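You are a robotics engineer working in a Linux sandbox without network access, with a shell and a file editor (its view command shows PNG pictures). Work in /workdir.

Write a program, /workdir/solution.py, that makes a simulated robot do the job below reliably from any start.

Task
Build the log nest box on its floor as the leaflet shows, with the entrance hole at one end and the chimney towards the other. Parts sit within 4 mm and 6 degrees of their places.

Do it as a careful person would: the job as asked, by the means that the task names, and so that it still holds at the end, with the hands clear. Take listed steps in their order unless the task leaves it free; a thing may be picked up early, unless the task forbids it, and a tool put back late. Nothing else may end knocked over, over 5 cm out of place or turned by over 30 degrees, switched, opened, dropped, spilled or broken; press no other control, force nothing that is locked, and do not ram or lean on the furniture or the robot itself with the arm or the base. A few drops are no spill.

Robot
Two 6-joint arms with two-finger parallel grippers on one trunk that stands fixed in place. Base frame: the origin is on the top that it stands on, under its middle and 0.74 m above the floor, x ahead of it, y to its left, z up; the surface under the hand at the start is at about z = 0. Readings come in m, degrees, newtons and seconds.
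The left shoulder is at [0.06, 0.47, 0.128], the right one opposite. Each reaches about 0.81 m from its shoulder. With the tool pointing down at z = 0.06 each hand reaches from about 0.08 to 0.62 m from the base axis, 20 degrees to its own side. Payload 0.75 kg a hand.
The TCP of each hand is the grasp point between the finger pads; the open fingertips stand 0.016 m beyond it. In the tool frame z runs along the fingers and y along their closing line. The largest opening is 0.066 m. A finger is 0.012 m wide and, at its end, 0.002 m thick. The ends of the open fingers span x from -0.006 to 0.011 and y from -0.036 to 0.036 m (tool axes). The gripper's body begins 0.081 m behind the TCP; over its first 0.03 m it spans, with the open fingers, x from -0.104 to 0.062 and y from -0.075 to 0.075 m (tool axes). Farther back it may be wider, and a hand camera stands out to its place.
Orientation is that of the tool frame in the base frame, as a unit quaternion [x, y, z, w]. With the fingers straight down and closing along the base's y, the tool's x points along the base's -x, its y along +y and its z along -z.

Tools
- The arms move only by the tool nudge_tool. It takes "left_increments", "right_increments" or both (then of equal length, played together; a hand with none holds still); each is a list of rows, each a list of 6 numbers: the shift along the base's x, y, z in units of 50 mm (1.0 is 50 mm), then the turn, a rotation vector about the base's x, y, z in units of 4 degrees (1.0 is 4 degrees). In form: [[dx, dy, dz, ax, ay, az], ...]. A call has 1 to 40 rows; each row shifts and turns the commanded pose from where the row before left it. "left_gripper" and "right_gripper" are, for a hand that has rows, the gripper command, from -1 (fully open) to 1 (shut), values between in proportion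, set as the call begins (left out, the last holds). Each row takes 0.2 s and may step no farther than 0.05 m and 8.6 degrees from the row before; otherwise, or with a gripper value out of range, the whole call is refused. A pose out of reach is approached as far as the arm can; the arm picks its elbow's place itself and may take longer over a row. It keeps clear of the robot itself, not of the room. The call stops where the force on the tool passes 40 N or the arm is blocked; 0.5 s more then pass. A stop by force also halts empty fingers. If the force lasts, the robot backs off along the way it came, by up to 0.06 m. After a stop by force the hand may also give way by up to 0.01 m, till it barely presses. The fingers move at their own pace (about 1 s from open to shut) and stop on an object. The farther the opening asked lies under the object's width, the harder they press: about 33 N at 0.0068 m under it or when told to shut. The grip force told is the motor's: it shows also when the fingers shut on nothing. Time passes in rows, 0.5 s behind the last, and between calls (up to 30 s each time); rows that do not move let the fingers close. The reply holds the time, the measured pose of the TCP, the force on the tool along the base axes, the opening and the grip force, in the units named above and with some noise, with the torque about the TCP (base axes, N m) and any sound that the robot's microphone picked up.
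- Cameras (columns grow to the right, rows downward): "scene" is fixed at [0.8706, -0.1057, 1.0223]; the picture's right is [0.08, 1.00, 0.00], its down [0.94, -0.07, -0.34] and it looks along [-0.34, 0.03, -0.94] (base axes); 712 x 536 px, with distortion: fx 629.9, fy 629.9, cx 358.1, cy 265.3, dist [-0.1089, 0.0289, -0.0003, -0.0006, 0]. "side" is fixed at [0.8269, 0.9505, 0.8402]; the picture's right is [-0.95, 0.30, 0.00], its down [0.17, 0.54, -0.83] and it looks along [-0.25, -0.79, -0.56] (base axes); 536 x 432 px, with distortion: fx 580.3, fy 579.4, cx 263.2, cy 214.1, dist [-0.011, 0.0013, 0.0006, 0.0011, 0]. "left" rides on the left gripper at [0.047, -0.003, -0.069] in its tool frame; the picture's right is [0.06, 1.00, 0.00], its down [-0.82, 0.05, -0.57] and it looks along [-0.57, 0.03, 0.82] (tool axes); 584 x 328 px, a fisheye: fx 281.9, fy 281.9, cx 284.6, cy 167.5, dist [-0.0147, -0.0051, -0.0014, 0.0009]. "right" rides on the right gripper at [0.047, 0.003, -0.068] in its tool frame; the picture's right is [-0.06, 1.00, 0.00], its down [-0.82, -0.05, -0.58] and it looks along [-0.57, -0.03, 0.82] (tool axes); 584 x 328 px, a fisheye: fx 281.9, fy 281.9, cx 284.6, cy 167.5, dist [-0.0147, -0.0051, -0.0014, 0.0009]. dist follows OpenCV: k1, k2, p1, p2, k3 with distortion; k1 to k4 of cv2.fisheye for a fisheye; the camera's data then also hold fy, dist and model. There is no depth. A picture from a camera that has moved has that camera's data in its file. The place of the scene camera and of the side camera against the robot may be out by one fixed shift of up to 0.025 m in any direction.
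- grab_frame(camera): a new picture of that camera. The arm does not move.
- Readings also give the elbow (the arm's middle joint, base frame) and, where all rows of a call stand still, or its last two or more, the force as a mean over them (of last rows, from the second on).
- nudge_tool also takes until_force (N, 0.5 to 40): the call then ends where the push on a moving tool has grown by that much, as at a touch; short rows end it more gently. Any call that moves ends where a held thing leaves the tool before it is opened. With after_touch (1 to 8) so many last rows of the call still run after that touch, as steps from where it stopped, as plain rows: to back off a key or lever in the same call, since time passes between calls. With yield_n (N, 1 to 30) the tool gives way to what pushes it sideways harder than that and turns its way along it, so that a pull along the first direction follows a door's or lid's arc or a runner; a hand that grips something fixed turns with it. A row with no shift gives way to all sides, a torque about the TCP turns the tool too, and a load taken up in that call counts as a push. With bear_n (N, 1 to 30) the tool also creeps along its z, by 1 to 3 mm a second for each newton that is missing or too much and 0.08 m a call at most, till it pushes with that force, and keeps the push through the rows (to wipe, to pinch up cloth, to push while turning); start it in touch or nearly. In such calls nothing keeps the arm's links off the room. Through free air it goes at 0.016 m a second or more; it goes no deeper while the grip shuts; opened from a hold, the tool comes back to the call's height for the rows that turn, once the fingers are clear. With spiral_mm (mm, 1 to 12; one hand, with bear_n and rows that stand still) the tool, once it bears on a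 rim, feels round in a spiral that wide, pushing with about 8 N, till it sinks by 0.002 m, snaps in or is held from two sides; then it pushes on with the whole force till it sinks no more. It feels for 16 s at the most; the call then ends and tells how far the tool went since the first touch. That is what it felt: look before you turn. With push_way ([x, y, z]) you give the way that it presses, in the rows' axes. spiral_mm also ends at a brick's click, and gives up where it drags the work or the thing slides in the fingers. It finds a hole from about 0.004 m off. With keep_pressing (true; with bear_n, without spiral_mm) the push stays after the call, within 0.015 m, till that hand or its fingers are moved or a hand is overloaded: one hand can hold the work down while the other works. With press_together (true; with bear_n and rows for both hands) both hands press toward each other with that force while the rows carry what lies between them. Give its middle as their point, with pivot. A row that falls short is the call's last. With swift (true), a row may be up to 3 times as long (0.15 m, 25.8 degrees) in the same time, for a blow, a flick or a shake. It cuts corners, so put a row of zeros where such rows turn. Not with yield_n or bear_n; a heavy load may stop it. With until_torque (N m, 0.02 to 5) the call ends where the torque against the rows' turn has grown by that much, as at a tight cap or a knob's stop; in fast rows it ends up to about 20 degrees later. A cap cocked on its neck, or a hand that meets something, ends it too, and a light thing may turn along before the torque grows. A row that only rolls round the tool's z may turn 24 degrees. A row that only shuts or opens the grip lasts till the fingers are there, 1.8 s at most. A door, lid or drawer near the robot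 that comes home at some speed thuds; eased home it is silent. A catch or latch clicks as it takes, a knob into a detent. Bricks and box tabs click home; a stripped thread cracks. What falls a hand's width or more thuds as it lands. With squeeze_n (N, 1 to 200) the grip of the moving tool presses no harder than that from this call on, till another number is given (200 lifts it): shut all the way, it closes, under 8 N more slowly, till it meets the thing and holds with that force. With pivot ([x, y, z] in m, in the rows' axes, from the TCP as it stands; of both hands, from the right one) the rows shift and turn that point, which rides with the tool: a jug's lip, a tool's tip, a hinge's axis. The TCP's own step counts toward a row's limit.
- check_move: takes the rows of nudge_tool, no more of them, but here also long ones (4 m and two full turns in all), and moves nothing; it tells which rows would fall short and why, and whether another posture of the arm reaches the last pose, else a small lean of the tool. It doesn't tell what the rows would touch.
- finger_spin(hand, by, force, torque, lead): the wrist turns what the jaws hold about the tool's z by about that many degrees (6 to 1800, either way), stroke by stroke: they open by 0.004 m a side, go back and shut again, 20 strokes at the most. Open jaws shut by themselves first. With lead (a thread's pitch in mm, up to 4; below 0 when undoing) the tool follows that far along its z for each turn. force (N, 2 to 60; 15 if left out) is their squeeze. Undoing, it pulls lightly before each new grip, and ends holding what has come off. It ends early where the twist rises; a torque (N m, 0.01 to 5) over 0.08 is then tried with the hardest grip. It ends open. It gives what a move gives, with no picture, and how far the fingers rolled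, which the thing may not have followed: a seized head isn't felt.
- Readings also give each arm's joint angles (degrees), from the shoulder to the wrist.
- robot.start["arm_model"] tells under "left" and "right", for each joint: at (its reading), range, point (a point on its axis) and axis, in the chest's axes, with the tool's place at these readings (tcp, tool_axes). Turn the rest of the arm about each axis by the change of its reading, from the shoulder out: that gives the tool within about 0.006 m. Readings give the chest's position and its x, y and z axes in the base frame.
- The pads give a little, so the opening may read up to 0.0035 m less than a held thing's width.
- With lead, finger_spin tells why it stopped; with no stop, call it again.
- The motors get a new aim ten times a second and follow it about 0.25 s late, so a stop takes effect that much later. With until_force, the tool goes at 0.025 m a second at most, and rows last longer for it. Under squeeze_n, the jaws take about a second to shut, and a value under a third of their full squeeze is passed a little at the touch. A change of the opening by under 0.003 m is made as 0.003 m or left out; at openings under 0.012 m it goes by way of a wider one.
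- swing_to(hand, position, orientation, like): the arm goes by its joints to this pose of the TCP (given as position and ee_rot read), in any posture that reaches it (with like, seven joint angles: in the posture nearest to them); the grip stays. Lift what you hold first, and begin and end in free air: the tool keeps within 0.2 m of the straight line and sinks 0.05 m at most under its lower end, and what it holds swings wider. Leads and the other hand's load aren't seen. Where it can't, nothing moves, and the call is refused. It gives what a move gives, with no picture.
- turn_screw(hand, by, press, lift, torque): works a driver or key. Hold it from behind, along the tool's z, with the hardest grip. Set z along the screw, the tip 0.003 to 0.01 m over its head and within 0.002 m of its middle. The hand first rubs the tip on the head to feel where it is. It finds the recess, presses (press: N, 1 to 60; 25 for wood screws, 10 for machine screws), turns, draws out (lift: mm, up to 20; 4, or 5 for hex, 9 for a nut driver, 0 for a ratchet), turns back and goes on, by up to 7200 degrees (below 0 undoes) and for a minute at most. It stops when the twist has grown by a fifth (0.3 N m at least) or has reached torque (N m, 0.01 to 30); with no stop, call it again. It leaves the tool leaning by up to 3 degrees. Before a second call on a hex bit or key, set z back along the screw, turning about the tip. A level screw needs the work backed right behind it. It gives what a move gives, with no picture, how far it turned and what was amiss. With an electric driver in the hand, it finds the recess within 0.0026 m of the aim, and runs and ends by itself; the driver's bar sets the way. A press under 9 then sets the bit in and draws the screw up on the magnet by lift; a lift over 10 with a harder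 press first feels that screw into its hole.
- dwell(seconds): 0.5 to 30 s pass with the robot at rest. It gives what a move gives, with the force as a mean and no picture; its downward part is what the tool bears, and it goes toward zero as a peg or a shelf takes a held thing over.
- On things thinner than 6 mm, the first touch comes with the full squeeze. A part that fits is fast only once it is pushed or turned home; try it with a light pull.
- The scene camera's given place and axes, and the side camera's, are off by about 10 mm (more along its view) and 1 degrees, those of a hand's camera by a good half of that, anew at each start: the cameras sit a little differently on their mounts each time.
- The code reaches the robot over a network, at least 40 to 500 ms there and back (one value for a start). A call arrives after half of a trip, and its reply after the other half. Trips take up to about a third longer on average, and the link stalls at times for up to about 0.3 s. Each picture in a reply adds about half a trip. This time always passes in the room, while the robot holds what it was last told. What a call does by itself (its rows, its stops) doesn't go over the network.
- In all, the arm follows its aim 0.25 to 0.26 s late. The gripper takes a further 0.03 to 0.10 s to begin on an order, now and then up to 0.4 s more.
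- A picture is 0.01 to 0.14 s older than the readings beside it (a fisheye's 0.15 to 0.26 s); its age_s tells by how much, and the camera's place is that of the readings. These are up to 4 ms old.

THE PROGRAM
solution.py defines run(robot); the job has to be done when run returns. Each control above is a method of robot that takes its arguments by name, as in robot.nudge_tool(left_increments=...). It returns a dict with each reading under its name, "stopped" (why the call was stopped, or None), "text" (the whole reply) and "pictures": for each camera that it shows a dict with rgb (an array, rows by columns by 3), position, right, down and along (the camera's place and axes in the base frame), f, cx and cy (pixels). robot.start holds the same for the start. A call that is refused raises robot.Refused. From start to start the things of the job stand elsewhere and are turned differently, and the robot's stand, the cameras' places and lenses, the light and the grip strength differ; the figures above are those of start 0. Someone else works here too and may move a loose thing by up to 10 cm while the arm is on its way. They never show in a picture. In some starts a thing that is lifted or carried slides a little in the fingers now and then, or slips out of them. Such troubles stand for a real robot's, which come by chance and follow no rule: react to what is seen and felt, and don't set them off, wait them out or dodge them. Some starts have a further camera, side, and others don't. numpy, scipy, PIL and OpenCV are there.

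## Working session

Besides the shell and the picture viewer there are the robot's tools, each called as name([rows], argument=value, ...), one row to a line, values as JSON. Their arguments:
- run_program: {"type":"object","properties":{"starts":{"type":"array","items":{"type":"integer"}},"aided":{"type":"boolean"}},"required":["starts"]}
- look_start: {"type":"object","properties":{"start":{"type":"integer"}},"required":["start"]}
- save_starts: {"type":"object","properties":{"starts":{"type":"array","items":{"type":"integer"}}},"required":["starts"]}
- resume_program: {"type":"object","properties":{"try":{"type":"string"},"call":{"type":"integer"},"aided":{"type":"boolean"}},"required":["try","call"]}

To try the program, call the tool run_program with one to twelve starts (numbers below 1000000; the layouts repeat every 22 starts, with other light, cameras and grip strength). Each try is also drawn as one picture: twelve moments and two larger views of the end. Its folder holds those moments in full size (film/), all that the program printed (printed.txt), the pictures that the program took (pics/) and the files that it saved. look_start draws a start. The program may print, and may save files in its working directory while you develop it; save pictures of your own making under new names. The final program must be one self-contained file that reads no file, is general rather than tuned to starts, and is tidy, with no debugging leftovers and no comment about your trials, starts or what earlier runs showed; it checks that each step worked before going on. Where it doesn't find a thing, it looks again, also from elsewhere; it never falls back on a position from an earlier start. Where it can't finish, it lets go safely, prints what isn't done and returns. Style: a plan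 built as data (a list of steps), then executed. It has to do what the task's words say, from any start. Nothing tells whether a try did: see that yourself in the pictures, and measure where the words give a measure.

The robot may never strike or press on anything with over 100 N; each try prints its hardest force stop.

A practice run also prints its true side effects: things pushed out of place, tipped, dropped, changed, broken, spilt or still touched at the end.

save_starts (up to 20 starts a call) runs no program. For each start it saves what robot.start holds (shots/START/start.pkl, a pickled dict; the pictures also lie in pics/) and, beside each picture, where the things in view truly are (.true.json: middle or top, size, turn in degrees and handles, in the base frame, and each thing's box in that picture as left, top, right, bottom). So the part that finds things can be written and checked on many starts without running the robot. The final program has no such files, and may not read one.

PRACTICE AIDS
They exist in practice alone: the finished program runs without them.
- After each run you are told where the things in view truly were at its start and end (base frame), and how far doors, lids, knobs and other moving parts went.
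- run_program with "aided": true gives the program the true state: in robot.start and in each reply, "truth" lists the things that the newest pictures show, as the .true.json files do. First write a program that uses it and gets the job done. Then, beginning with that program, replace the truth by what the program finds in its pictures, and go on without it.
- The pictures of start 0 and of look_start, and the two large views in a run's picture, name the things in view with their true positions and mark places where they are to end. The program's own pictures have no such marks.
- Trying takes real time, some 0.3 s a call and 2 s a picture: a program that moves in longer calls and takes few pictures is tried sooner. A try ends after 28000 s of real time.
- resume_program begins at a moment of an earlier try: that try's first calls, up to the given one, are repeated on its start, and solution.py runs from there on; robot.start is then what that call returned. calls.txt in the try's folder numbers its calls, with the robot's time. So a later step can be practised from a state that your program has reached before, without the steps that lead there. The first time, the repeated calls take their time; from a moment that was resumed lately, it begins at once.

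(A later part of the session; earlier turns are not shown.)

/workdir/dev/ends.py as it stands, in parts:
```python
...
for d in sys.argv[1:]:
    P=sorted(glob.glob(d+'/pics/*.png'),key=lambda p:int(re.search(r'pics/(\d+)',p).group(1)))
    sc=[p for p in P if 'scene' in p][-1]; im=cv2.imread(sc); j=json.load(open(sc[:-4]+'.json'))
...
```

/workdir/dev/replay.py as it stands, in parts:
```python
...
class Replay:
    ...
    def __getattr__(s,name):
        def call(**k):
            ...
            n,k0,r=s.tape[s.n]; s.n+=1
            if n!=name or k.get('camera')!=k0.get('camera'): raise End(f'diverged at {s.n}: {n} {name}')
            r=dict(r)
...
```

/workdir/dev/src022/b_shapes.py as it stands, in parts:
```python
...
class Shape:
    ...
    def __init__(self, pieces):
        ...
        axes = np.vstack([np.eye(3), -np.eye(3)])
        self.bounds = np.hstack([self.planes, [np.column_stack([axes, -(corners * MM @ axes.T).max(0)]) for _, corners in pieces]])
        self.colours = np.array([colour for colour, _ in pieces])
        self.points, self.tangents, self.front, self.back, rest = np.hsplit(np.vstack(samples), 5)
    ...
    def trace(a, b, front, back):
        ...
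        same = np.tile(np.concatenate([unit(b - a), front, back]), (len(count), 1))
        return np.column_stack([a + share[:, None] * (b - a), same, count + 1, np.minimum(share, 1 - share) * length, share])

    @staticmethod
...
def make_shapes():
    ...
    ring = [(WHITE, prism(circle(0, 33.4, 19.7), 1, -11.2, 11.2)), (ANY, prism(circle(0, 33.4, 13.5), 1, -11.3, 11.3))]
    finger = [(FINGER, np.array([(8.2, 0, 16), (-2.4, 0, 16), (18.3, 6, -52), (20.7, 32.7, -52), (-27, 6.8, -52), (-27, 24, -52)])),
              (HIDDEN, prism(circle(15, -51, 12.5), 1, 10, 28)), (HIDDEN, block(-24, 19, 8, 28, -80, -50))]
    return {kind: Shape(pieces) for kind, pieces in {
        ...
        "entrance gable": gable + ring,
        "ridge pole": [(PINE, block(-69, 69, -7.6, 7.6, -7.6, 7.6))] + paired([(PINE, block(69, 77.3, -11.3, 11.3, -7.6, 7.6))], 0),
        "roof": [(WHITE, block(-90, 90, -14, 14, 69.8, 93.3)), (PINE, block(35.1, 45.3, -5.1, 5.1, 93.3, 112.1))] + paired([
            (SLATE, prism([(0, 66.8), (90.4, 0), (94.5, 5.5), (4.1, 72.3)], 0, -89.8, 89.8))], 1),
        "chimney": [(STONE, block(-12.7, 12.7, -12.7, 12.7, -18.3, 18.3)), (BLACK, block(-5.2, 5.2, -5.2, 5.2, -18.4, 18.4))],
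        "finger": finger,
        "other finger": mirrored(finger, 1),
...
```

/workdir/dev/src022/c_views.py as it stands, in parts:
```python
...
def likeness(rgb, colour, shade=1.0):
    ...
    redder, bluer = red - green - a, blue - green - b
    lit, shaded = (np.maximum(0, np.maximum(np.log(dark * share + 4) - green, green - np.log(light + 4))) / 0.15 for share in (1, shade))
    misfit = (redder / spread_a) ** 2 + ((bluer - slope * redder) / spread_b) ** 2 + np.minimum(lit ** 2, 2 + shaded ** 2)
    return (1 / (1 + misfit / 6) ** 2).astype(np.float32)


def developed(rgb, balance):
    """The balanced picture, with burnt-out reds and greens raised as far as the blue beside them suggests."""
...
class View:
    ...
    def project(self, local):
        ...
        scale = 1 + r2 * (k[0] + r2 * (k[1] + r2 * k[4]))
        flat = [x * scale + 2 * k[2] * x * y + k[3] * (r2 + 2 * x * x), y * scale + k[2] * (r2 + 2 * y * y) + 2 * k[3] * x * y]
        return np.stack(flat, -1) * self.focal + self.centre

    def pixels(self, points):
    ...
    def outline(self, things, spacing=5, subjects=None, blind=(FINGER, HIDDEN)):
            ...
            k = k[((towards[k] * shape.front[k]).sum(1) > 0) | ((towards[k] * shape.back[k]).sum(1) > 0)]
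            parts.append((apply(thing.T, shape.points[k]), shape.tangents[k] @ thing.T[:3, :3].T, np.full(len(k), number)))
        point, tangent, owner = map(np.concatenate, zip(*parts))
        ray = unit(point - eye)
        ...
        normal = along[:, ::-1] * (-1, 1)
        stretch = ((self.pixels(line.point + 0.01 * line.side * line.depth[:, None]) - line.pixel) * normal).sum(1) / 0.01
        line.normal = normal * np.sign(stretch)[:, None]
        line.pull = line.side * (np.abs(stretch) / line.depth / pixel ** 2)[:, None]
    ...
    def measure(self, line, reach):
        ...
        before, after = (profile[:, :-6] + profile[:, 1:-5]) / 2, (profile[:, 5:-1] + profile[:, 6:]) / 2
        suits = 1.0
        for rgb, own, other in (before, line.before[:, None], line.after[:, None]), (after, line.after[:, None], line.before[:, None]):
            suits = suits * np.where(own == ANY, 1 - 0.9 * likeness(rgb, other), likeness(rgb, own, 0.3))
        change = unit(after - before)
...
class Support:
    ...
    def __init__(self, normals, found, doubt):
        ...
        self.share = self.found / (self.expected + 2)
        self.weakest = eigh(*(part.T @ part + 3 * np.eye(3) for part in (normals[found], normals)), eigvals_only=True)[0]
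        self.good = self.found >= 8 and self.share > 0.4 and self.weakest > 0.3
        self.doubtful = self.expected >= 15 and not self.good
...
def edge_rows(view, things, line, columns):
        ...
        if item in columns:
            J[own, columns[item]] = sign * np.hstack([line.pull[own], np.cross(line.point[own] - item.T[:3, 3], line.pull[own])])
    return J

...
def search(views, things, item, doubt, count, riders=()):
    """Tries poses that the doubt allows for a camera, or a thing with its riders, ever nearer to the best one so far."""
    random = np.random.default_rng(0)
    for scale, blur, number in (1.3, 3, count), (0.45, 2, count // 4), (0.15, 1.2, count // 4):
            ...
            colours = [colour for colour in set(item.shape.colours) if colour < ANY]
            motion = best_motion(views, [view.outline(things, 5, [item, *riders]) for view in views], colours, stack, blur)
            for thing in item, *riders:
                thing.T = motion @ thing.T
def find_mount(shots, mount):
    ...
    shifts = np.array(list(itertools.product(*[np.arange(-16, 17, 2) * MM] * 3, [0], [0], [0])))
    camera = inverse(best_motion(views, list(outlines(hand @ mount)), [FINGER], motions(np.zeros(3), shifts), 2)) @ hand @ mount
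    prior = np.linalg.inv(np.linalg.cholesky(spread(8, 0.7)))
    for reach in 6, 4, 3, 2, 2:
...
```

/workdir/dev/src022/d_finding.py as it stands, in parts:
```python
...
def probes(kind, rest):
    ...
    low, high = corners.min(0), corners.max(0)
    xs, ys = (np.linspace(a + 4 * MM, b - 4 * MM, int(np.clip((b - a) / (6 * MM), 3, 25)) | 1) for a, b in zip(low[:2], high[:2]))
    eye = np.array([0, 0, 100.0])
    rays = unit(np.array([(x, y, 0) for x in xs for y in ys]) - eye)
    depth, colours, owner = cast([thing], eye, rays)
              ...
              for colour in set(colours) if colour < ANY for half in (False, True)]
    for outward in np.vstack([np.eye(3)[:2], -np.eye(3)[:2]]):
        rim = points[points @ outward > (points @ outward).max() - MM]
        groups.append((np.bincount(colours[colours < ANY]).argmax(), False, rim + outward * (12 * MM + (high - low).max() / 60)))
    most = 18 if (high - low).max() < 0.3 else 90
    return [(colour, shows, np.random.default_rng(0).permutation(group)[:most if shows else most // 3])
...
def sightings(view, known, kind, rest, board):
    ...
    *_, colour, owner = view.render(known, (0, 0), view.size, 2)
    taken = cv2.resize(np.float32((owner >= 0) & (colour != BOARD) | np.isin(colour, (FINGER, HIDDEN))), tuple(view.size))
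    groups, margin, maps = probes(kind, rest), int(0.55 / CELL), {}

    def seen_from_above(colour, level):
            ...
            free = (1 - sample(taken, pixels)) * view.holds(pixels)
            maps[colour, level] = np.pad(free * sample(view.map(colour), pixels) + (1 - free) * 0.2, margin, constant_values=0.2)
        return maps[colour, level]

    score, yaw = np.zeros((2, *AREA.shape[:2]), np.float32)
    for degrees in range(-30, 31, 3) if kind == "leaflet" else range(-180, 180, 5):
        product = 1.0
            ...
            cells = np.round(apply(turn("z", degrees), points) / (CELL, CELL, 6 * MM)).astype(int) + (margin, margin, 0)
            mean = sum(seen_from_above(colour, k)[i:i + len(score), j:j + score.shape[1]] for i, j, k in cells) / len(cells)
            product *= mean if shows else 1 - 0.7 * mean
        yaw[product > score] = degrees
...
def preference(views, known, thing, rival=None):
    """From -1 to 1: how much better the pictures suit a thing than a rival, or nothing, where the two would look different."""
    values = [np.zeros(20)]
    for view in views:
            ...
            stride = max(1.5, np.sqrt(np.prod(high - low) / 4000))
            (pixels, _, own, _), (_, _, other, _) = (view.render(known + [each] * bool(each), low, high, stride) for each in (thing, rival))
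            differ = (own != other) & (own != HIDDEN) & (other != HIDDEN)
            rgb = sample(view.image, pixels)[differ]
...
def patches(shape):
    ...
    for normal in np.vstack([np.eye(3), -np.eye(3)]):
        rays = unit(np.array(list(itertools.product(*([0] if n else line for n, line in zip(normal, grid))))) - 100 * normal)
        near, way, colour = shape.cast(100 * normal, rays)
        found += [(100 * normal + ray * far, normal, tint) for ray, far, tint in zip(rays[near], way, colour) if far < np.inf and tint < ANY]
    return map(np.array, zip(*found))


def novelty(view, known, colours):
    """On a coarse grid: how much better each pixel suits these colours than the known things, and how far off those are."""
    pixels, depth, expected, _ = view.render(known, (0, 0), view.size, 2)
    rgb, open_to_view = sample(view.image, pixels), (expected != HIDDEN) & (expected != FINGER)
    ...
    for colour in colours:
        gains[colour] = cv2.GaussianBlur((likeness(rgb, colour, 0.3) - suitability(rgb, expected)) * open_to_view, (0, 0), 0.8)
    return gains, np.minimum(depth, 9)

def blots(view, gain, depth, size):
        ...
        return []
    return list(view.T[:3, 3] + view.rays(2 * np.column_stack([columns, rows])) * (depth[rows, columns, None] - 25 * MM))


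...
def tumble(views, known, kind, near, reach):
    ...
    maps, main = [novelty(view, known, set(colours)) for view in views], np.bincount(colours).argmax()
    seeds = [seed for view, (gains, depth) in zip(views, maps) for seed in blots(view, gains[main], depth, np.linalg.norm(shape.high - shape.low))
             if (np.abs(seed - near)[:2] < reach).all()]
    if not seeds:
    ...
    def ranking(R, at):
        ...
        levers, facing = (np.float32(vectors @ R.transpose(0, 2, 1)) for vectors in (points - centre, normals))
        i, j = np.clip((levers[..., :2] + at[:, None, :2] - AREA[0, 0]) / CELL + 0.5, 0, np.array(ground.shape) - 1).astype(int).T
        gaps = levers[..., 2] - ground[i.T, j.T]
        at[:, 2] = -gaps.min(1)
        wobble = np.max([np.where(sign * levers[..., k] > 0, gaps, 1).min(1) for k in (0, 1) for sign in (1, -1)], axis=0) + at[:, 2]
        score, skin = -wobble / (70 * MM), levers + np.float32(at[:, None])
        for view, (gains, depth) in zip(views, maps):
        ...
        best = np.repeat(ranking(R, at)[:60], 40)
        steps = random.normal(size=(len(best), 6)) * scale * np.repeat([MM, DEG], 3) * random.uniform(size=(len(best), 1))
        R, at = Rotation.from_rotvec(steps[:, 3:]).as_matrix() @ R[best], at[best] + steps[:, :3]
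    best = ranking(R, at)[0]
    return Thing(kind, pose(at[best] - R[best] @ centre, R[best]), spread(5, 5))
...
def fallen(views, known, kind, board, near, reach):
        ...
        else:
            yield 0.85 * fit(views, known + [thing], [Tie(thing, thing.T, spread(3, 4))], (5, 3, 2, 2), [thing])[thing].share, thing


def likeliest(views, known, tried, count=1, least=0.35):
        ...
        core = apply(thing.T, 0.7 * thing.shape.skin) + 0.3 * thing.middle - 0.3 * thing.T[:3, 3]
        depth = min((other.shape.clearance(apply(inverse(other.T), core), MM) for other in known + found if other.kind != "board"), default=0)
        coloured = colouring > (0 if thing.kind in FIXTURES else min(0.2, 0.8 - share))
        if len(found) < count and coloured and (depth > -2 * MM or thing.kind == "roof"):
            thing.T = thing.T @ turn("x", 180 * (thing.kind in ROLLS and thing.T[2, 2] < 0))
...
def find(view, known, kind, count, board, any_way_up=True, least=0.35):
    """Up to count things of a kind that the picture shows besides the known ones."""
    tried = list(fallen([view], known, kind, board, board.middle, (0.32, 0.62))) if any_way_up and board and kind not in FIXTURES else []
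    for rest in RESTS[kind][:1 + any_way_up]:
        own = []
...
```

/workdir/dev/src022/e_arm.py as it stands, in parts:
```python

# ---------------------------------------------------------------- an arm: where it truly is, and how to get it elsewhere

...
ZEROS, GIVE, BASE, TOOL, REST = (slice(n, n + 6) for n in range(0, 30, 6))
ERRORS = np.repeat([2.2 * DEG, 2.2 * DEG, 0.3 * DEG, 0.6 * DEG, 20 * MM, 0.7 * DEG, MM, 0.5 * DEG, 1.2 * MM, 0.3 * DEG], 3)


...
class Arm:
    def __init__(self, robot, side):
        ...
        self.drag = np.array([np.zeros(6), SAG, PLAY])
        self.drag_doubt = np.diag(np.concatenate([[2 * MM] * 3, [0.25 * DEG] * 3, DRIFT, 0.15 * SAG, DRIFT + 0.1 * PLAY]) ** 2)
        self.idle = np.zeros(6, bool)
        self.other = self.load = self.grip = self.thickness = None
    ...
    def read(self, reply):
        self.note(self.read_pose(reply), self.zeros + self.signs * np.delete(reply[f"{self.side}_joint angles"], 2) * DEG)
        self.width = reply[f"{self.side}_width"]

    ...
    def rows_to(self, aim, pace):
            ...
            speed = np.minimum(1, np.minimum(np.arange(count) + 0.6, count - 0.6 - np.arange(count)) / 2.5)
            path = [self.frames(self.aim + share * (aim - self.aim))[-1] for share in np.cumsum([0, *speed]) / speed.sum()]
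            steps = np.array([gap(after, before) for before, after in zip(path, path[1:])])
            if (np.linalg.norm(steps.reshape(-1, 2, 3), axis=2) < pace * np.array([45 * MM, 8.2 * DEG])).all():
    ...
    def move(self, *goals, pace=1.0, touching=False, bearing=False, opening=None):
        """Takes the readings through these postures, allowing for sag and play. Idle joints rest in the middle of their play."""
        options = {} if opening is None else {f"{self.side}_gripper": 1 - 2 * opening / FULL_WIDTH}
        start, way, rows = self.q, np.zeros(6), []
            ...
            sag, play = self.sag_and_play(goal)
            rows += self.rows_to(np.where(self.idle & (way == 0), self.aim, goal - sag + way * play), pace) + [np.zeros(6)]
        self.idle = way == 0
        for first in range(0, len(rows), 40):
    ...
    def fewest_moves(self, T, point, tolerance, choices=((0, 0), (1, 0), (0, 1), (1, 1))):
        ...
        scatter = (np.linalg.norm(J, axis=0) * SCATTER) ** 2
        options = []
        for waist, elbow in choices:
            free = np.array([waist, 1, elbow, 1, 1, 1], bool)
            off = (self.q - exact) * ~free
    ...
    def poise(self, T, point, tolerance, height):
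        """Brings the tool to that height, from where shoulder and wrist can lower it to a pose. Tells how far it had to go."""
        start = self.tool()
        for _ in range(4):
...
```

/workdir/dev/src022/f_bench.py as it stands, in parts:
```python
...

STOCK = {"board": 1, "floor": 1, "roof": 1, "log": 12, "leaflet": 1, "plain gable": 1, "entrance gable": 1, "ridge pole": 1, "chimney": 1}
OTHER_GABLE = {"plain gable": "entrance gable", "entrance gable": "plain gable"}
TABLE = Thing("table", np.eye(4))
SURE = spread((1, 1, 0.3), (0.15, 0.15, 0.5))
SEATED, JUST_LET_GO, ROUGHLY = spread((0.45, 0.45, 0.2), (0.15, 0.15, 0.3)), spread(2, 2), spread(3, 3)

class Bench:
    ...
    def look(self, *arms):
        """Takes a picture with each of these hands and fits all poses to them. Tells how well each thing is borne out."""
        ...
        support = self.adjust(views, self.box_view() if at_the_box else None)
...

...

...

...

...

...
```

```bash
cd /workdir; cat > dev/wrap1.py <<'EOF'
exec(open('/workdir/dev/ed.py').read())
# ---- b
sub('b', '''        self.bounds = np.hstack([self.planes, [np.column_stack([axes, -(corners * MM @ axes.T).max(0)]) for _, corners in pieces]])
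''', '''        boxes = [np.column_stack([axes, -(corners * MM @ axes.T).max(0)]) for _, corners in pieces]
        self.bounds = np.hstack([self.planes, boxes])
''')
sub('b', '''        return np.column_stack([a + share[:, None] * (b - a), same, count + 1, np.minimum(share, 1 - share) * length, share])
''', '''        inset = np.minimum(share, 1 - share) * length
        return np.column_stack([a + share[:, None] * (b - a), same, count + 1, inset, share])
''')
sub('b', '''    finger = [(FINGER, np.array([(8.2, 0, 16), (-2.4, 0, 16), (18.3, 6, -52), (20.7, 32.7, -52), (-27, 6.8, -52), (-27, 24, -52)])),
''', '''    wedge = np.array([(8.2, 0, 16), (-2.4, 0, 16), (18.3, 6, -52), (20.7, 32.7, -52), (-27, 6.8, -52), (-27, 24, -52)])
    finger = [(FINGER, wedge),
''')
sub('b', '''        "ridge pole": [(PINE, block(-69, 69, -7.6, 7.6, -7.6, 7.6))] + paired([(PINE, block(69, 77.3, -11.3, 11.3, -7.6, 7.6))], 0),
        "roof": [(WHITE, block(-90, 90, -14, 14, 69.8, 93.3)), (PINE, block(35.1, 45.3, -5.1, 5.1, 93.3, 112.1))] + paired([
            (SLATE, prism([(0, 66.8), (90.4, 0), (94.5, 5.5), (4.1, 72.3)], 0, -89.8, 89.8))], 1),
        "chimney": [(STONE, block(-12.7, 12.7, -12.7, 12.7, -18.3, 18.3)), (BLACK, block(-5.2, 5.2, -5.2, 5.2, -18.4, 18.4))],
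''', '''        "ridge pole": [(PINE, block(-69, 69, -7.6, 7.6, -7.6, 7.6)),
                       *paired([(PINE, block(69, 77.3, -11.3, 11.3, -7.6, 7.6))], 0)],
        "roof": [(WHITE, block(-90, 90, -14, 14, 69.8, 93.3)), (PINE, block(35.1, 45.3, -5.1, 5.1, 93.3, 112.1)),
                 *paired([(SLATE, prism([(0, 66.8), (90.4, 0), (94.5, 5.5), (4.1, 72.3)], 0, -89.8, 89.8))], 1)],
        "chimney": [(STONE, block(-12.7, 12.7, -12.7, 12.7, -18.3, 18.3)),
                    (BLACK, block(-5.2, 5.2, -5.2, 5.2, -18.4, 18.4))],
''')
# ---- c
sub('c', '''    lit, shaded = (np.maximum(0, np.maximum(np.log(dark * share + 4) - green, green - np.log(light + 4))) / 0.15 for share in (1, shade))
    misfit = (redder / spread_a) ** 2 + ((bluer - slope * redder) / spread_b) ** 2 + np.minimum(lit ** 2, 2 + shaded ** 2)
    return (1 / (1 + misfit / 6) ** 2).astype(np.float32)
''', '''    lit, shaded = (np.maximum(0, np.maximum(np.log(dark * share + 4) - green, green - np.log(light + 4))) / 0.15
                   for share in (1, shade))
    off_hue = (redder / spread_a) ** 2 + ((bluer - slope * redder) / spread_b) ** 2
    off_light = np.minimum(lit ** 2, 2 + shaded ** 2)
    return (1 / (1 + (off_hue + off_light) / 6) ** 2).astype(np.float32)
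''')
sub('c', '''        flat = [x * scale + 2 * k[2] * x * y + k[3] * (r2 + 2 * x * x), y * scale + k[2] * (r2 + 2 * y * y) + 2 * k[3] * x * y]
''', '''        flat = [x * scale + 2 * k[2] * x * y + k[3] * (r2 + 2 * x * x),
                y * scale + k[2] * (r2 + 2 * y * y) + 2 * k[3] * x * y]
''')
sub('c', '''            parts.append((apply(thing.T, shape.points[k]), shape.tangents[k] @ thing.T[:3, :3].T, np.full(len(k), number)))
''', '''            tangents = shape.tangents[k] @ thing.T[:3, :3].T
            parts.append((apply(thing.T, shape.points[k]), tangents, np.full(len(k), number)))
''')
sub('c', '''        stretch = ((self.pixels(line.point + 0.01 * line.side * line.depth[:, None]) - line.pixel) * normal).sum(1) / 0.01
''', '''        aside = self.pixels(line.point + 0.01 * line.side * line.depth[:, None])
        stretch = ((aside - line.pixel) * normal).sum(1) / 0.01
''')
sub('c', '''        suits = 1.0
        for rgb, own, other in (before, line.before[:, None], line.after[:, None]), (after, line.after[:, None], line.before[:, None]):
''', '''        suits, first, second = 1.0, line.before[:, None], line.after[:, None]
        for rgb, own, other in (before, first, second), (after, second, first):
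''')
sub('c', '''        self.weakest = eigh(*(part.T @ part + 3 * np.eye(3) for part in (normals[found], normals)), eigvals_only=True)[0]
''', '''        borne_out, in_all = (part.T @ part + 3 * np.eye(3) for part in (normals[found], normals))
        self.weakest = eigh(borne_out, in_all, eigvals_only=True)[0]
''')
sub('c', '''            J[own, columns[item]] = sign * np.hstack([line.pull[own], np.cross(line.point[own] - item.T[:3, 3], line.pull[own])])
''', '''            pull, lever = line.pull[own], line.point[own] - item.T[:3, 3]
            J[own, columns[item]] = sign * np.hstack([pull, np.cross(lever, pull)])
''')
sub('c', '''    """Tries poses that the doubt allows for a camera, or a thing with its riders, ever nearer to the best one so far."""
''', '''    """Tries poses that the doubt allows for a camera, or a thing with its riders, ever nearer to the best so far."""
''')
sub('c', '''            motion = best_motion(views, [view.outline(things, 5, [item, *riders]) for view in views], colours, stack, blur)
''', '''            lines = [view.outline(things, 5, [item, *riders]) for view in views]
            motion = best_motion(views, lines, colours, stack, blur)
''')
sub('c', '''    camera = inverse(best_motion(views, list(outlines(hand @ mount)), [FINGER], motions(np.zeros(3), shifts), 2)) @ hand @ mount
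''', '''    motion = best_motion(views, list(outlines(hand @ mount)), [FINGER], motions(np.zeros(3), shifts), 2)
    camera = inverse(motion) @ hand @ mount
''')
# ---- d
sub('d', '''    xs, ys = (np.linspace(a + 4 * MM, b - 4 * MM, int(np.clip((b - a) / (6 * MM), 3, 25)) | 1) for a, b in zip(low[:2], high[:2]))
''', '''    xs, ys = (np.linspace(a + 4 * MM, b - 4 * MM, int(np.clip((b - a) / (6 * MM), 3, 25)) | 1)
              for a, b in zip(low[:2], high[:2]))
''')
sub('d', '''    for outward in np.vstack([np.eye(3)[:2], -np.eye(3)[:2]]):
        rim = points[points @ outward > (points @ outward).max() - MM]
        groups.append((np.bincount(colours[colours < ANY]).argmax(), False, rim + outward * (12 * MM + (high - low).max() / 60)))
''', '''    main = np.bincount(colours[colours < ANY]).argmax()
    for outward in np.vstack([np.eye(3)[:2], -np.eye(3)[:2]]):
        rim = points[points @ outward > (points @ outward).max() - MM]
        groups.append((main, False, rim + outward * (12 * MM + (high - low).max() / 60)))
''')
sub('d', '''    taken = cv2.resize(np.float32((owner >= 0) & (colour != BOARD) | np.isin(colour, (FINGER, HIDDEN))), tuple(view.size))
''', '''    explained = (owner >= 0) & (colour != BOARD) | np.isin(colour, (FINGER, HIDDEN))
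    taken = cv2.resize(np.float32(explained), tuple(view.size))
''')
sub('d', '''            maps[colour, level] = np.pad(free * sample(view.map(colour), pixels) + (1 - free) * 0.2, margin, constant_values=0.2)
''', '''            seen = free * sample(view.map(colour), pixels) + (1 - free) * 0.2
            maps[colour, level] = np.pad(seen, margin, constant_values=0.2)
''')
sub('d', '''    score, yaw = np.zeros((2, *AREA.shape[:2]), np.float32)
''', '''    rows, columns = AREA.shape[:2]
    score, yaw = np.zeros((2, rows, columns), np.float32)
''')
sub('d', '''            mean = sum(seen_from_above(colour, k)[i:i + len(score), j:j + score.shape[1]] for i, j, k in cells) / len(cells)
''', '''            mean = sum(seen_from_above(colour, k)[i:i + rows, j:j + columns] for i, j, k in cells) / len(cells)
''')
sub('d', '''    """From -1 to 1: how much better the pictures suit a thing than a rival, or nothing, where the two would look different."""
''', '''    """From -1 to 1: how much better the pictures suit a thing than a rival, or nothing, where the two differ."""
''')
sub('d', '''            (pixels, _, own, _), (_, _, other, _) = (view.render(known + [each] * bool(each), low, high, stride) for each in (thing, rival))
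''', '''            pixels, _, own, _ = view.render(known + [thing], low, high, stride)
            _, _, other, _ = view.render(known + [rival] * bool(rival), low, high, stride)
''')
sub('d', '''        rays = unit(np.array(list(itertools.product(*([0] if n else line for n, line in zip(normal, grid))))) - 100 * normal)
''', '''        plane = np.array(list(itertools.product(*([0] if n else line for n, line in zip(normal, grid)))))
        rays = unit(plane - 100 * normal)
''')
sub('d', '''        found += [(100 * normal + ray * far, normal, tint) for ray, far, tint in zip(rays[near], way, colour) if far < np.inf and tint < ANY]
''', '''        found += [(100 * normal + ray * far, normal, tint) for ray, far, tint in zip(rays[near], way, colour)
                  if far < np.inf and tint < ANY]
''')
sub('d', '''    """On a coarse grid: how much better each pixel suits these colours than the known things, and how far off those are."""
''', '''    """On a coarse grid: how much better each pixel suits these colours than the known things, and their depth."""
''')
sub('d', '''        gains[colour] = cv2.GaussianBlur((likeness(rgb, colour, 0.3) - suitability(rgb, expected)) * open_to_view, (0, 0), 0.8)
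''', '''        gain = (likeness(rgb, colour, 0.3) - suitability(rgb, expected)) * open_to_view
        gains[colour] = cv2.GaussianBlur(gain, (0, 0), 0.8)
''')
sub('d', '''    return list(view.T[:3, 3] + view.rays(2 * np.column_stack([columns, rows])) * (depth[rows, columns, None] - 25 * MM))
''', '''    rays = view.rays(2 * np.column_stack([columns, rows]))
    return list(view.T[:3, 3] + rays * (depth[rows, columns, None] - 25 * MM))
''')
sub('d', '''    seeds = [seed for view, (gains, depth) in zip(views, maps) for seed in blots(view, gains[main], depth, np.linalg.norm(shape.high - shape.low))
''', '''    size = np.linalg.norm(shape.high - shape.low)
    seeds = [seed for view, (gains, depth) in zip(views, maps) for seed in blots(view, gains[main], depth, size)
''')
sub('d', '''        i, j = np.clip((levers[..., :2] + at[:, None, :2] - AREA[0, 0]) / CELL + 0.5, 0, np.array(ground.shape) - 1).astype(int).T
''', '''        cells = (levers[..., :2] + at[:, None, :2] - AREA[0, 0]) / CELL + 0.5
        i, j = np.clip(cells, 0, np.array(ground.shape) - 1).astype(int).T
''')
sub('d', '''        wobble = np.max([np.where(sign * levers[..., k] > 0, gaps, 1).min(1) for k in (0, 1) for sign in (1, -1)], axis=0) + at[:, 2]
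''', '''        sides = [np.where(sign * levers[..., k] > 0, gaps, 1).min(1) for k in (0, 1) for sign in (1, -1)]
        wobble = np.max(sides, axis=0) + at[:, 2]
''')
sub('d', '''        steps = random.normal(size=(len(best), 6)) * scale * np.repeat([MM, DEG], 3) * random.uniform(size=(len(best), 1))
''', '''        steps = random.normal(size=(len(best), 6)) * scale * np.repeat([MM, DEG], 3)
        steps *= random.uniform(size=(len(best), 1))
''')
sub('d', '''            yield 0.85 * fit(views, known + [thing], [Tie(thing, thing.T, spread(3, 4))], (5, 3, 2, 2), [thing])[thing].share, thing
''', '''            support = fit(views, known + [thing], [Tie(thing, thing.T, spread(3, 4))], (5, 3, 2, 2), [thing])
            yield 0.85 * support[thing].share, thing
''')
sub('d', '''        depth = min((other.shape.clearance(apply(inverse(other.T), core), MM) for other in known + found if other.kind != "board"), default=0)
''', '''        depth = min((other.shape.clearance(apply(inverse(other.T), core), MM)
                     for other in known + found if other.kind != "board"), default=0)
''')
sub('d', '''    tried = list(fallen([view], known, kind, board, board.middle, (0.32, 0.62))) if any_way_up and board and kind not in FIXTURES else []
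''', '''    tried = []
    if any_way_up and board and kind not in FIXTURES:
        tried += fallen([view], known, kind, board, board.middle, (0.32, 0.62))
''')
# ---- e
sub('e', '''# ---------------------------------------------------------------- an arm: where it truly is, and how to get it elsewhere''',
 '''# ---------------------------------------------------------------- an arm: where it truly is, and how to move it''')
sub('e', '''ERRORS = np.repeat([2.2 * DEG, 2.2 * DEG, 0.3 * DEG, 0.6 * DEG, 20 * MM, 0.7 * DEG, MM, 0.5 * DEG, 1.2 * MM, 0.3 * DEG], 3)
''', '''ERRORS = np.repeat([(2.2 * DEG, 2.2 * DEG), (0.3 * DEG, 0.6 * DEG),
                    (20 * MM, 0.7 * DEG), (MM, 0.5 * DEG), (1.2 * MM, 0.3 * DEG)], 3)
''')
sub('e', '''        self.drag_doubt = np.diag(np.concatenate([[2 * MM] * 3, [0.25 * DEG] * 3, DRIFT, 0.15 * SAG, DRIFT + 0.1 * PLAY]) ** 2)
''', '''        aim_doubt = np.repeat([2 * MM, 0.25 * DEG], 3)
        self.drag_doubt = np.diag(np.concatenate([aim_doubt, DRIFT, 0.15 * SAG, DRIFT + 0.1 * PLAY]) ** 2)
''')
sub('e', '''        self.note(self.read_pose(reply), self.zeros + self.signs * np.delete(reply[f"{self.side}_joint angles"], 2) * DEG)
''', '''        angles = np.delete(reply[f"{self.side}_joint angles"], 2)
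        self.note(self.read_pose(reply), self.zeros + self.signs * angles * DEG)
''')
sub('e', '''            path = [self.frames(self.aim + share * (aim - self.aim))[-1] for share in np.cumsum([0, *speed]) / speed.sum()]
''', '''            shares = np.cumsum([0, *speed]) / speed.sum()
            path = [self.frames(self.aim + share * (aim - self.aim))[-1] for share in shares]
''')
sub('e', '''        """Takes the readings through these postures, allowing for sag and play. Idle joints rest in the middle of their play."""
''', '''        """Takes the readings through these postures, allowing for sag and play. Idle joints rest amid their play."""
''')
sub('e', '''            rows += self.rows_to(np.where(self.idle & (way == 0), self.aim, goal - sag + way * play), pace) + [np.zeros(6)]
''', '''            aim = np.where(self.idle & (way == 0), self.aim, goal - sag + way * play)
            rows += self.rows_to(aim, pace) + [np.zeros(6)]
''')
sub('e', '''        """Brings the tool to that height, from where shoulder and wrist can lower it to a pose. Tells how far it had to go."""
''', '''        """Brings the tool to that height, from where shoulder and wrist can lower it to a pose. Tells the way gone."""
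''')
# ---- f
sub('f', '''STOCK = {"board": 1, "floor": 1, "roof": 1, "log": 12, "leaflet": 1, "plain gable": 1, "entrance gable": 1, "ridge pole": 1, "chimney": 1}
''', '''STOCK = {"board": 1, "floor": 1, "roof": 1, "log": 12, "leaflet": 1,
         "plain gable": 1, "entrance gable": 1, "ridge pole": 1, "chimney": 1}
''')
sub('f', '''        """Takes a picture with each of these hands and fits all poses to them. Tells how well each thing is borne out."""
        views = {arm: self.hand_view(arm, self.grab(arm.side), arm.q) for arm in arms}
        at_the_box = self.built and any(np.linalg.norm((arm.tool() - self.the("floor").T)[:2, 3]) < 0.12 for arm in arms)
        support = self.adjust(views, self.box_view() if at_the_box else None)
        if any(support[thing].doubtful and support[thing].expected > 30 for thing in self.loose() + [self.the("floor")]):
''', '''        """Takes a picture with each of these hands and fits all poses to them. Tells how each thing is borne out."""
        views, floor = {arm: self.hand_view(arm, self.grab(arm.side), arm.q) for arm in arms}, self.the("floor")
        at_the_box = self.built and any(np.linalg.norm((arm.tool() - floor.T)[:2, 3]) < 0.12 for arm in arms)
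        support = self.adjust(views, self.box_view() if at_the_box else None)
        if any(support[thing].doubtful and support[thing].expected > 30 for thing in self.loose() + [floor]):
''')
sub('f', '''        """A held thing is tied to its hand's camera, a built one to the part below it, and any other to where it lay."""
''', '''        """A held thing is tied to its hand's camera, a built one to the part below, and any other to where it lay."""
''')
sub('f', '''            fit(pictures + [from_above], self.things, [*ties.values(), Tie(from_above, from_above.T, spread(3, 0.2))], (4, 3, 2, 2))
''', '''            ties[from_above] = Tie(from_above, from_above.T, spread(3, 0.2))
            fit(pictures + [from_above], self.things, list(ties.values()), (4, 3, 2, 2))
''')
sub('f', '''        """Searches as far as its tie allows for a thing with all that is built on it. Gives its support if it is found."""
''', '''        """Searches as far as its tie allows for a thing with all that is built on it. Gives its support if found."""
''')
sub('f', '''        if support.good and support.share > 0.55 and support.found >= 20 and np.trace(support.doubt[:3, :3]) < (3 * MM) ** 2:
''', '''        pinned_down = support.found >= 20 and np.trace(support.doubt[:3, :3]) < (3 * MM) ** 2
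        if support.good and support.share > 0.55 and pinned_down:
''')
sub('f', '''            rival = replace(thing, T=thing.T @ turn("z", 180)) if matter == "roof" else replace(thing, kind=OTHER_GABLE[thing.kind])
''', '''            rival = (replace(thing, T=thing.T @ turn("z", 180)) if matter == "roof"
                     else replace(thing, kind=OTHER_GABLE[thing.kind]))
''')
sub('f', '''        for kind in kinds:
            for found in find(view, self.things, kind, self.missing[kind], self.the("board"), any_way_up) if self.missing[kind] else []:
''', '''        for kind in filter(self.missing.get, kinds):
            for found in find(view, self.things, kind, self.missing[kind], self.the("board"), any_way_up):
''')
sub('f', '''        support = fit([view], self.things, [Tie(view, view.T, spread(3, 0.2))] + [Tie(t, t.T, spread(1.5, 1)) for t in before], (3, 2))
''', '''        ties = [Tie(view, view.T, spread(3, 0.2))] + [Tie(thing, thing.T, spread(1.5, 1)) for thing in self.things]
        support = fit([view], self.things, ties, (3, 2))
''')
sub('f', '''        floor = self.the("floor")
        if support[floor].poor and self.recapture([view], Tie(floor, floor.T, spread((45, 45, 0.01), (0.01, 0.01, 12))), 30000):
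''', '''        floor, shoved = self.the("floor"), spread((45, 45, 0.01), (0.01, 0.01, 12))
        if support[floor].poor and self.recapture([view], Tie(floor, floor.T, shoved), 30000):
''')
sub('f', '''        for arm in self.nearest_first(point):
            postures = [] if arm.load else list(self.viewpoints(arm, point, (distance, distance + 0.08), (45, 60, 75), 50 * MM))
            if postures:
                self.travel(arm, min(postures, key=lambda q: arm.strain(q) + 2 * (arm.tool(q) @ arm.mount)[2, 2]), FULL_WIDTH)
''', '''        for arm in self.nearest_first(point):
            postures = [] if arm.load else list(self.viewpoints(arm, point, (far, far + 0.08), STEEP, 50 * MM))
            if postures:
                steepest = min(postures, key=lambda q: arm.strain(q) + 2 * (arm.tool(q) @ arm.mount)[2, 2])
                self.travel(arm, steepest, FULL_WIDTH)
''')
sub('f', 'def peer(self, point, distance=0.24):', 'def peer(self, point, far=0.24):')
sub('f', 'if all(self.peer(thing.middle, distance) and thing in self.suspects for distance in (0.2, 0.3)):', 'if all(self.peer(thing.middle, far) and thing in self.suspects for far in (0.2, 0.3)):')
sub('f', '''TABLE = Thing("table", np.eye(4))
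''', '''TABLE = Thing("table", np.eye(4))
STEEP, SHALLOW = (45, 60, 75), (15, 30, 45)
''')
sub('f', '''        """Takes a close look at each top part that seems to have left the box, and each thing that is only roughly placed."""
''', '''        """Takes a close look at each top part that seems to have left the box, and at each roughly placed thing."""
''')
sub('f', '''            fit([view], self.things, [Tie(view, view.T, spread(20, 1.2))] + [Tie(t, t.T, t.doubt) for t in self.things], (6, 4, 3, 2, 2))
''', '''            ties = [Tie(view, view.T, spread(20, 1.2))] + [Tie(thing, thing.T, thing.doubt) for thing in self.things]
            fit([view], self.things, ties, (6, 4, 3, 2, 2))
''')
sub('f', '''        """Looks over the arm's side of the board from several postures, to learn where its camera and tool truly are."""
''', '''        """Looks over the arm's side of the board from several postures, to learn where camera and tool truly are."""
''')
sub('f', '''        end = min((apply(board.T, np.array([0, y, BOARD_TOP])) for y in (-0.33, 0.33)), key=lambda p: np.linalg.norm(p - arm.shoulder))
''', '''        ends = [apply(board.T, np.array([0, y, BOARD_TOP])) for y in (-0.33, 0.33)]
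        end = min(ends, key=lambda point: np.linalg.norm(point - arm.shoulder))
''')
sub('f', '''(0.3, 0.38), (45, 60, 75), 70 * MM)''', '''(0.3, 0.38), STEEP, 70 * MM)''')
sub('f', '''                free = sorted(free, key=lambda q: arm.strain(q) - min(np.minimum(np.abs(q - old), 0.8).sum() for old in postures))
''', '''                free = sorted(free, key=lambda q: arm.strain(q) - np.minimum(np.abs(q - postures), 0.8).sum(1).min())
''')
sub('f', '''        arm.mount = find_mount([(View(picture, self.balance[arm.side]), width) for picture, width in shots], arm.read_mount)
''', '''        views = [(View(picture, self.balance[arm.side]), width) for picture, width in shots]
        arm.mount = find_mount(views, arm.read_mount)
''')
sub('f', '''        """How much room the arm and its load have in that posture: from the things, and from the other arm, which is given more."""
''', '''        """The room that arm and load have in that posture: from the things, and from the other arm, which gets more."""
''')
sub('f', '''        from_things = min(clearance(body[:3] + load, self.lying() + [TABLE], most), 3 * clearance(body[3:], self.lying(), most / 3))
''', '''        from_things = min(clearance(body[:3] + load, self.lying() + [TABLE], most),
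                          3 * clearance(body[3:], self.lying(), most / 3))
''')
sub('f', '''        away = point - arm.shoulder
        for azimuth, elevation, far, flip in itertools.product((-70, -35, 0, 35, 70), elevations, distances, (0, 180)):
            sight = tool_pose(*point, np.arctan2(away[1], away[0]) / DEG + azimuth, 90 - elevation) @ shift(z=-far) @ turn("z", flip)
''', '''        away = point - arm.shoulder
        bearing = np.arctan2(away[1], away[0]) / DEG
        for azimuth, elevation, far, flip in itertools.product((-70, -35, 0, 35, 70), elevations, distances, (0, 180)):
            sight = tool_pose(*point, bearing + azimuth, 90 - elevation) @ shift(z=-far) @ turn("z", flip)
''')
sub('f', '''        """Postures that lead to the goal: up by the shoulder, across and down, if need be after backing out along the fingers."""
''', '''        """Postures that lead to the goal: up by the shoulder, across and down, if need be after backing out."""
''')
sub('f', '''        return min(clearance(arm.body(posture) + arm.cargo(posture), others) for posture in (q, arm.raised(q, -50 * MM)))
''', '''        postures = q, arm.raised(q, -50 * MM)
        return min(clearance(arm.body(posture) + arm.cargo(posture), others) for posture in postures)
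''')
# ---- g
sub('g', '''            made.append(Grasp(T, squared if cross else T, thickness * MM, (along / off_centre) ** 2 + abs(cross) / 6 + (35 - sight) / 10))
''', '''            cost = (along / off_centre) ** 2 + abs(cross) / 6 + (35 - sight) / 10
            made.append(Grasp(T, squared if cross else T, thickness * MM, cost))
''')
sub('g', '''            + grasps(kind, [(0, 8.5)], 59.5, (0,), (-10, 0, 10), flat) + grasps(kind, [(0, 4)], 59.5, (-12, 12), (-10, 0, 10), flat))
''', '''            + grasps(kind, [(0, 8.5)], 59.5, (0,), (-10, 0, 10), flat)
            + grasps(kind, [(0, 4)], 59.5, (-12, 12), (-10, 0, 10), flat))
''')
sub('g', '''            q, room = arm.posture(at @ T), 1.0
''', '''            others = [other for other in self.around if other is not board]
            q, room = arm.posture(at @ T), 1.0
''')
sub('g', '''                room = min(room, clearance(body[:2], [other for other in self.around if other is not board], ample) / ample,
''', '''                room = min(room, clearance(body[:2], others, ample) / ample,
''')
sub('g', '''        options = [(min(grasp.thickness + spare * MM, FULL_WIDTH), cost) for spare, cost in ((24, 0), (17, 0.2), (11, 0.7))]
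''', '''        options = [(min(grasp.thickness + spare * MM, FULL_WIDTH), cost)
                   for spare, cost in ((24, 0), (17, 0.2), (11, 0.7))]
''')
sub('g', '''        options = [(cost + self.squeeze(arm, place, T, thickness + 10 * MM, ample), place) for cost, place in options if cost < np.inf]
''', '''        options = [(cost + self.squeeze(arm, place, T, thickness + 10 * MM, ample), place)
                   for cost, place in options if cost < np.inf]
''')
sub('g', '''        failed = [twins(thing.kind, np.eye(4)) @ other.T for thing, hand, other in self.bench.failures if thing is self.thing and hand is arm]
''', '''        failed = [twins(thing.kind, np.eye(4)) @ other.T
                  for thing, hand, other in self.bench.failures if thing is self.thing and hand is arm]
''')
sub('g', '''        options = [(cost, (arm, grasp)) for arm in self.bench.arms for cost, grasp in self.receivers(arm)]
        return cheapest(options, lambda choice: self.ends(choice[0], choice[1].T, choice[1].thickness)[0], 10) is not None
''', '''        options = [(cost, (arm, grasp.T, grasp.thickness))
                   for arm in self.bench.arms for cost, grasp in self.receivers(arm)]
        return cheapest(options, lambda choice: self.ends(*choice)[0], 10) is not None
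''')
sub('g', '''            return cost if cost == np.inf else cost + self.ends(arm, grasp.squared, grasp.thickness)[0] - self.reach(arm, grasp.squared)

        return cheapest([(cost + self.reach(arm, grasp.squared), (arm, grasp)) for cost, (arm, grasp) in self.takes()], surcharge, 6.5)
''', '''            if cost == np.inf:
                return cost
            return cost + self.ends(arm, grasp.squared, grasp.thickness)[0] - self.reach(arm, grasp.squared)

        options = [(cost + self.reach(arm, grasp.squared), (arm, grasp)) for cost, (arm, grasp) in self.takes()]
        return cheapest(options, surcharge, 6.5)
''')
sub('g', '''            room = min(clearance(gripper(giving, min(thickness + 20 * MM, FULL_WIDTH)), gripper(taking, grasp.thickness + 24 * MM), 25 * MM)
                       for giving, taking in [(gone, grasp.T)] + [(T, shift(z=rise * MM) @ grasp.T) for rise in (0, 28, 55)])
''', '''            pairs = [(gone, grasp.T)] + [(T, shift(z=rise * MM) @ grasp.T) for rise in (0, 28, 55)]
            openings = min(thickness + 20 * MM, FULL_WIDTH), grasp.thickness + 24 * MM
            room = min(clearance(*map(gripper, pair, openings), 25 * MM) for pair in pairs)
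''')
sub('g', '''        """The cost and the grasp with which the other arm can take the thing over, to set it in its place or just upright."""
''', '''        """The cost and the grasp with which the other arm can take the thing over, to seat it or just to right it."""
''')
sub('g', '''            return cost + min(at_worst, self.ends(arm, grasp.T, grasp.thickness)[0]) - min(at_worst, self.reach(arm, grasp.T))
''', '''            seating = min(at_worst, self.ends(arm, grasp.T, grasp.thickness)[0])
            return cost + seating - min(at_worst, self.reach(arm, grasp.T))
''')
sub('g', '''        options = []
        for x, y, z, yaw in itertools.product((0.33, 0.37, 0.41, 0.45), (-0.06, 0, 0.06), (0.2, 0.25, 0.29, 0.33), range(0, 360, 15)):
''', '''        options = []
        for x, y, z, yaw in itertools.product(*MEETING_POINTS, range(0, 360, 15)):
''')
sub('g', '''APPROACH = 0, 15 * MM, 40 * MM
''', '''APPROACH = 0, 15 * MM, 40 * MM
MEETING_POINTS = (0.33, 0.37, 0.41, 0.45), (-0.06, 0, 0.06), (0.2, 0.25, 0.29, 0.33)
''')
sub('g', '''        """A free spot on or beside the board where the arm can put the thing down, well within reach and with room all round."""
''', '''        """A spot on or beside the board to put the thing down on, well within reach and with room all round."""
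''')
sub('g', '''        for x, y, yaw in itertools.product(np.linspace(-0.14, 0.14, 8), np.linspace(-0.56, 0.56, 33), range(0, 360, 30)):
''', '''        xs, ys, far_edge = np.linspace(-0.14, 0.14, 8), np.linspace(-0.56, 0.56, 33), board.T[0, 3] + 0.17
        for x, y, yaw in itertools.product(xs, ys, range(0, 360, 30)):
''')
sub('g', '''apply(thing.T, thing.shape.corners)[:, 0].max() < board.T[0, 3] + 0.17:''', '''apply(thing.T, thing.shape.corners)[:, 0].max() < far_edge:''')
sub('g', '''                options.append((self.strain(arm, thing.T, held) + 8 * abs(reach - 0.45) + near + (abs(y) > board.shape.high[1]), thing))
''', '''                beside = abs(y) > board.shape.high[1]
                options.append((self.strain(arm, thing.T, held) + 8 * abs(reach - 0.45) + near + beside, thing))
''')
# ---- h
sub('h', '''PLAN = [Step(1 + course, "log", shift(z=SILL + course * COURSE) @ turn("z", 90 * (course % 2)) @ shift(y=side * WALL), course)
        for course in range(1, 7) for side in (1, -1)] + [
''', '''PLAN = [
    *(Step(1 + n, "log", shift(z=SILL + n * COURSE) @ turn("z", 90 * (n % 2)) @ shift(y=side * WALL), n)
      for n in range(1, 7) for side in (1, -1)),
''')
sub('h', '''# How high over its seat a part waits, and at what height it is sure to have engaged (mm). On a rim it is rubbed round.
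DESCENTS = {"log": (13, 0), "plain gable": (14, 0), "entrance gable": (14, 0), "ridge pole": (22, 9), "roof": (22, 0), "chimney": (24, 11)}
RUB = [shift()] + [shift(*turn("z", degrees)[:2, 0] * radius * MM) for radius, step in ((1.7, 60), (3.1, 36)) for degrees in range(0, 360, step)]
''', '''# How high over its seat a part waits, and at what height it is sure to have engaged (mm).
DESCENTS = {"log": (13, 0), "plain gable": (14, 0), "entrance gable": (14, 0),
            "ridge pole": (22, 9), "roof": (22, 0), "chimney": (24, 11)}

# A part that lands on a rim is rubbed round through these shifts.
RUB = [shift()] + [shift(*turn("z", degrees)[:2, 0] * radius * MM)
                   for radius, step in ((1.7, 60), (3.1, 36)) for degrees in range(0, 360, step)]
''')
sub('h', '''        """Finds everything, and settles which way round the box is built: with its chimney towards the arm that will fetch that."""
''', '''        """Finds everything, and settles which way round the box goes: the chimney towards the arm that fetches it."""
''')
sub('h', '''        """Where the part belongs on the parts below it as they truly lie, drawn a little towards its place on the floor."""
''', '''        """Where a part belongs on those below as they truly lie, drawn a little towards its place on the floor."""
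''')
sub('h', '''        for joint in apply(step.place, JOINTS):
            below = min((old for old in self.done if old.stage == step.on), key=lambda old: np.linalg.norm(old.place[:3, 3] - joint))
''', '''        bearers = [old for old in self.done if old.stage == step.on]
        for joint in apply(step.place, JOINTS):
            below = min(bearers, key=lambda old: np.linalg.norm(old.place[:3, 3] - joint))
''')
sub('h', '''        return moved(pose(np.mean(joints, axis=0), T[:3, :3]), [0, 0, 0, *np.cross(T[:3, 0], unit(joints[1] - joints[0]))])
''', '''        skew = np.cross(T[:3, 0], unit(joints[1] - joints[0]))
        return moved(pose(np.mean(joints, axis=0), T[:3, :3]), [0, 0, 0, *skew])
''')
sub('h', '''        """Sends the other hand to where its camera best shows the load in that posture, the subjects below it and the floor."""
''', '''        """Sends the other hand to where it best sees the load in that posture, the subjects below it and the floor."""
''')
sub('h', '''            parts = (J[np.isin(line.owner, [things.index(thing) for thing in group])] for group in ([load], subjects, [floor]))
''', '''            parts = (J[np.isin(line.owner, list(map(things.index, group)))] for group in ([load], subjects, [floor]))
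''')
sub('h', '(15, 30, 45), 30 * MM)]', 'SHALLOW, 30 * MM)]')
sub('h', '''        """Rubs the load round on a rim, or only presses one that is caught at one end. Tells whether it sinks towards that pose."""
''', '''        """Rubs the load round on a rim, or only presses one that is caught at one end. Tells whether it sinks."""
''')
sub('h', '''            self.lower(arm, place @ shift(*np.clip(-0.5 * attempt * off, -2 * MM, 2 * MM), 1 * MM * np.sign(place[2, 2])), RUBBING, True)
''', '''            beyond = np.clip(-0.5 * attempt * off, -2 * MM, 2 * MM)
            self.lower(arm, place @ shift(*beyond, MM * np.sign(place[2, 2])), RUBBING, True)
''')
sub('h', '''                if np.linalg.norm(self.offset(step, thing)[0]) > 2.6 * MM and self.tries[step] < 3 and step.kind != "chimney":
''', '''                astray = np.linalg.norm(self.offset(step, thing)[0]) > 2.6 * MM
                if astray and self.tries[step] < 3 and step.kind != "chimney":
''')
sub('h', '''            near = sorted(bench.loose(), key=lambda other: min(clearance([other], [Thing(thing.kind, T)], 0.2) for T in (thing.T, places[0])))
            for other in near[:6]:
                router = Router(bench, thing, places, other)
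                if other is not thing and router.place_is_open() and router.any_grasp() and Router(bench, other).any_grasp():
''', '''            ends = [Thing(thing.kind, T) for T in (thing.T, places[0])]
            near = sorted(bench.loose(), key=lambda other: min(clearance([other], [end], 0.2) for end in ends))
            for other in near[:6]:
                router = Router(bench, thing, places, other)
                hinders = other is not thing and router.place_is_open() and router.any_grasp()
                if hinders and Router(bench, other).any_grasp():
''')
sub('h', '''        return sorted(over_floor, key=lambda thing: -thing.middle[2]) + [thing for thing in bench.built if thing not in self.done.values()][::-1]
''', '''        struck_off = [thing for thing in bench.built if thing not in self.done.values()]
        return sorted(over_floor, key=lambda thing: -thing.middle[2]) + struck_off[::-1]
''')
sub('h', '''            arm = self.fetch(step, sorted(parts, key=lambda thing: np.linalg.norm(thing.middle - bench.the("floor").middle)))
''', '''            box = bench.the("floor").middle
            arm = self.fetch(step, sorted(parts, key=lambda thing: np.linalg.norm(thing.middle - box)))
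''')
sub('h', '''        return self.review() if max(step.stage for step in self.done) < top else [step for step in PLAN if step not in self.done]
''', '''        if max(step.stage for step in self.done) < top:
            return self.review()
        return [step for step in PLAN if step not in self.done]
''')
sub('h', '''        """After a mishap: notes what was dropped, gets the hands clear, and puts down a load that is ill held or has failed twice."""
''', '''        """After a mishap: notes what was dropped, gets the hands clear, and puts down an ill-held or stubborn load."""
''')
EOF
python3 dev/wrap1.py && for f in src/*.py; do awk -v f=$(basename $f | cut -c1) 'length>120{print f":"NR":"length": "$0}' $f; done; cat src/*.py > /tmp/x.py; python3 -m py_compile /tmp/x.py; wc -l /tmp/x.py
```

```text
2286 /tmp/x.py
```

```bash
cd /workdir; cat > dev/cmp.py <<'EOF'
# replay a tape through a source dir; compare the arguments of every call with the tape's
import sys,glob,pickle,time,types
srcdir,d=sys.argv[1:3]
m=types.ModuleType('sol'); sys.modules['sol']=m
exec(compile(''.join(open(f).read() for f in sorted(glob.glob(srcdir+'/*.py'))),'sol','exec'),m.__dict__)
import numpy as np,cv2
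class End(BaseException): pass
class Replay:
    class Refused(Exception): pass
    def __init__(s,d):
        s.start,s.tape=pickle.load(open(d+'/tape.pkl','rb')); s.n=0; s.k=0; s.worst=0; s.first=None; s.calls=[]
        s.files=sorted((f for f in glob.glob(d+'/pics/*.png') if '/000_' not in f),key=lambda f:int(f.split('/')[-1].split('_')[0]))
    def __getattr__(s,name):
        def call(**k):
            if s.n>=len(s.tape): raise End('tape over')
            n,k0,r=s.tape[s.n]; s.n+=1; s.calls.append(k)
            if n!=name or set(k)!=set(k0) or k.get('camera')!=k0.get('camera'): raise End(f'diverged at {s.n}: {n} {name}')
            for key in k:
                if key!='camera':
                    a,b=np.array(k[key]),np.array(k0[key]); e=np.abs(a-b).max() if a.shape==b.shape else 9
                    if e>1e-4 and s.first is None: s.first=s.n
                    s.worst=max(s.worst,e)
            r=dict(r)
            if r.get('pictures'): r['pictures']={c:{**p,'rgb':cv2.imread(s.files[s.k])[...,::-1]} for c,p in r['pictures'].items()}; s.k+=1
            return r
        return call
r=Replay(d); t=time.time()
try: m.run(r)
except End as e: print(e)
import hashlib
print(srcdir,d,'calls',r.n,'of',len(r.tape),'worst arg diff',r.worst,'first',r.first,hashlib.md5(repr(r.calls).encode()).hexdigest()[:8],'%.0fs'%(time.time()-t))
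EOF
export OMP_NUM_THREADS=1 OPENBLAS_NUM_THREADS=1; (python3 dev/cmp.py src runs/022_start132 > /tmp/c1 2>&1 &  python3 dev/cmp.py src runs/022_start131 > /tmp/c2 2>&1; wait); cat /tmp/c1 /tmp/c2
```

```text
Stage 7: the log is not where it was.
The nest box is built. No part is seen more than 1.9 mm beside its place.
src runs/022_start132 calls 734 of 735 worst arg diff 0 first None e8702f17 240s
Stage 9: the ridge pole does not go down into its place.
Stage 9: the ridge pole does not go down into its place.
The nest box is built. No part is seen more than 2.9 mm beside its place.
src runs/022_start131 calls 795 of 796 worst arg diff 0 first None 5339b2cf 273s
```

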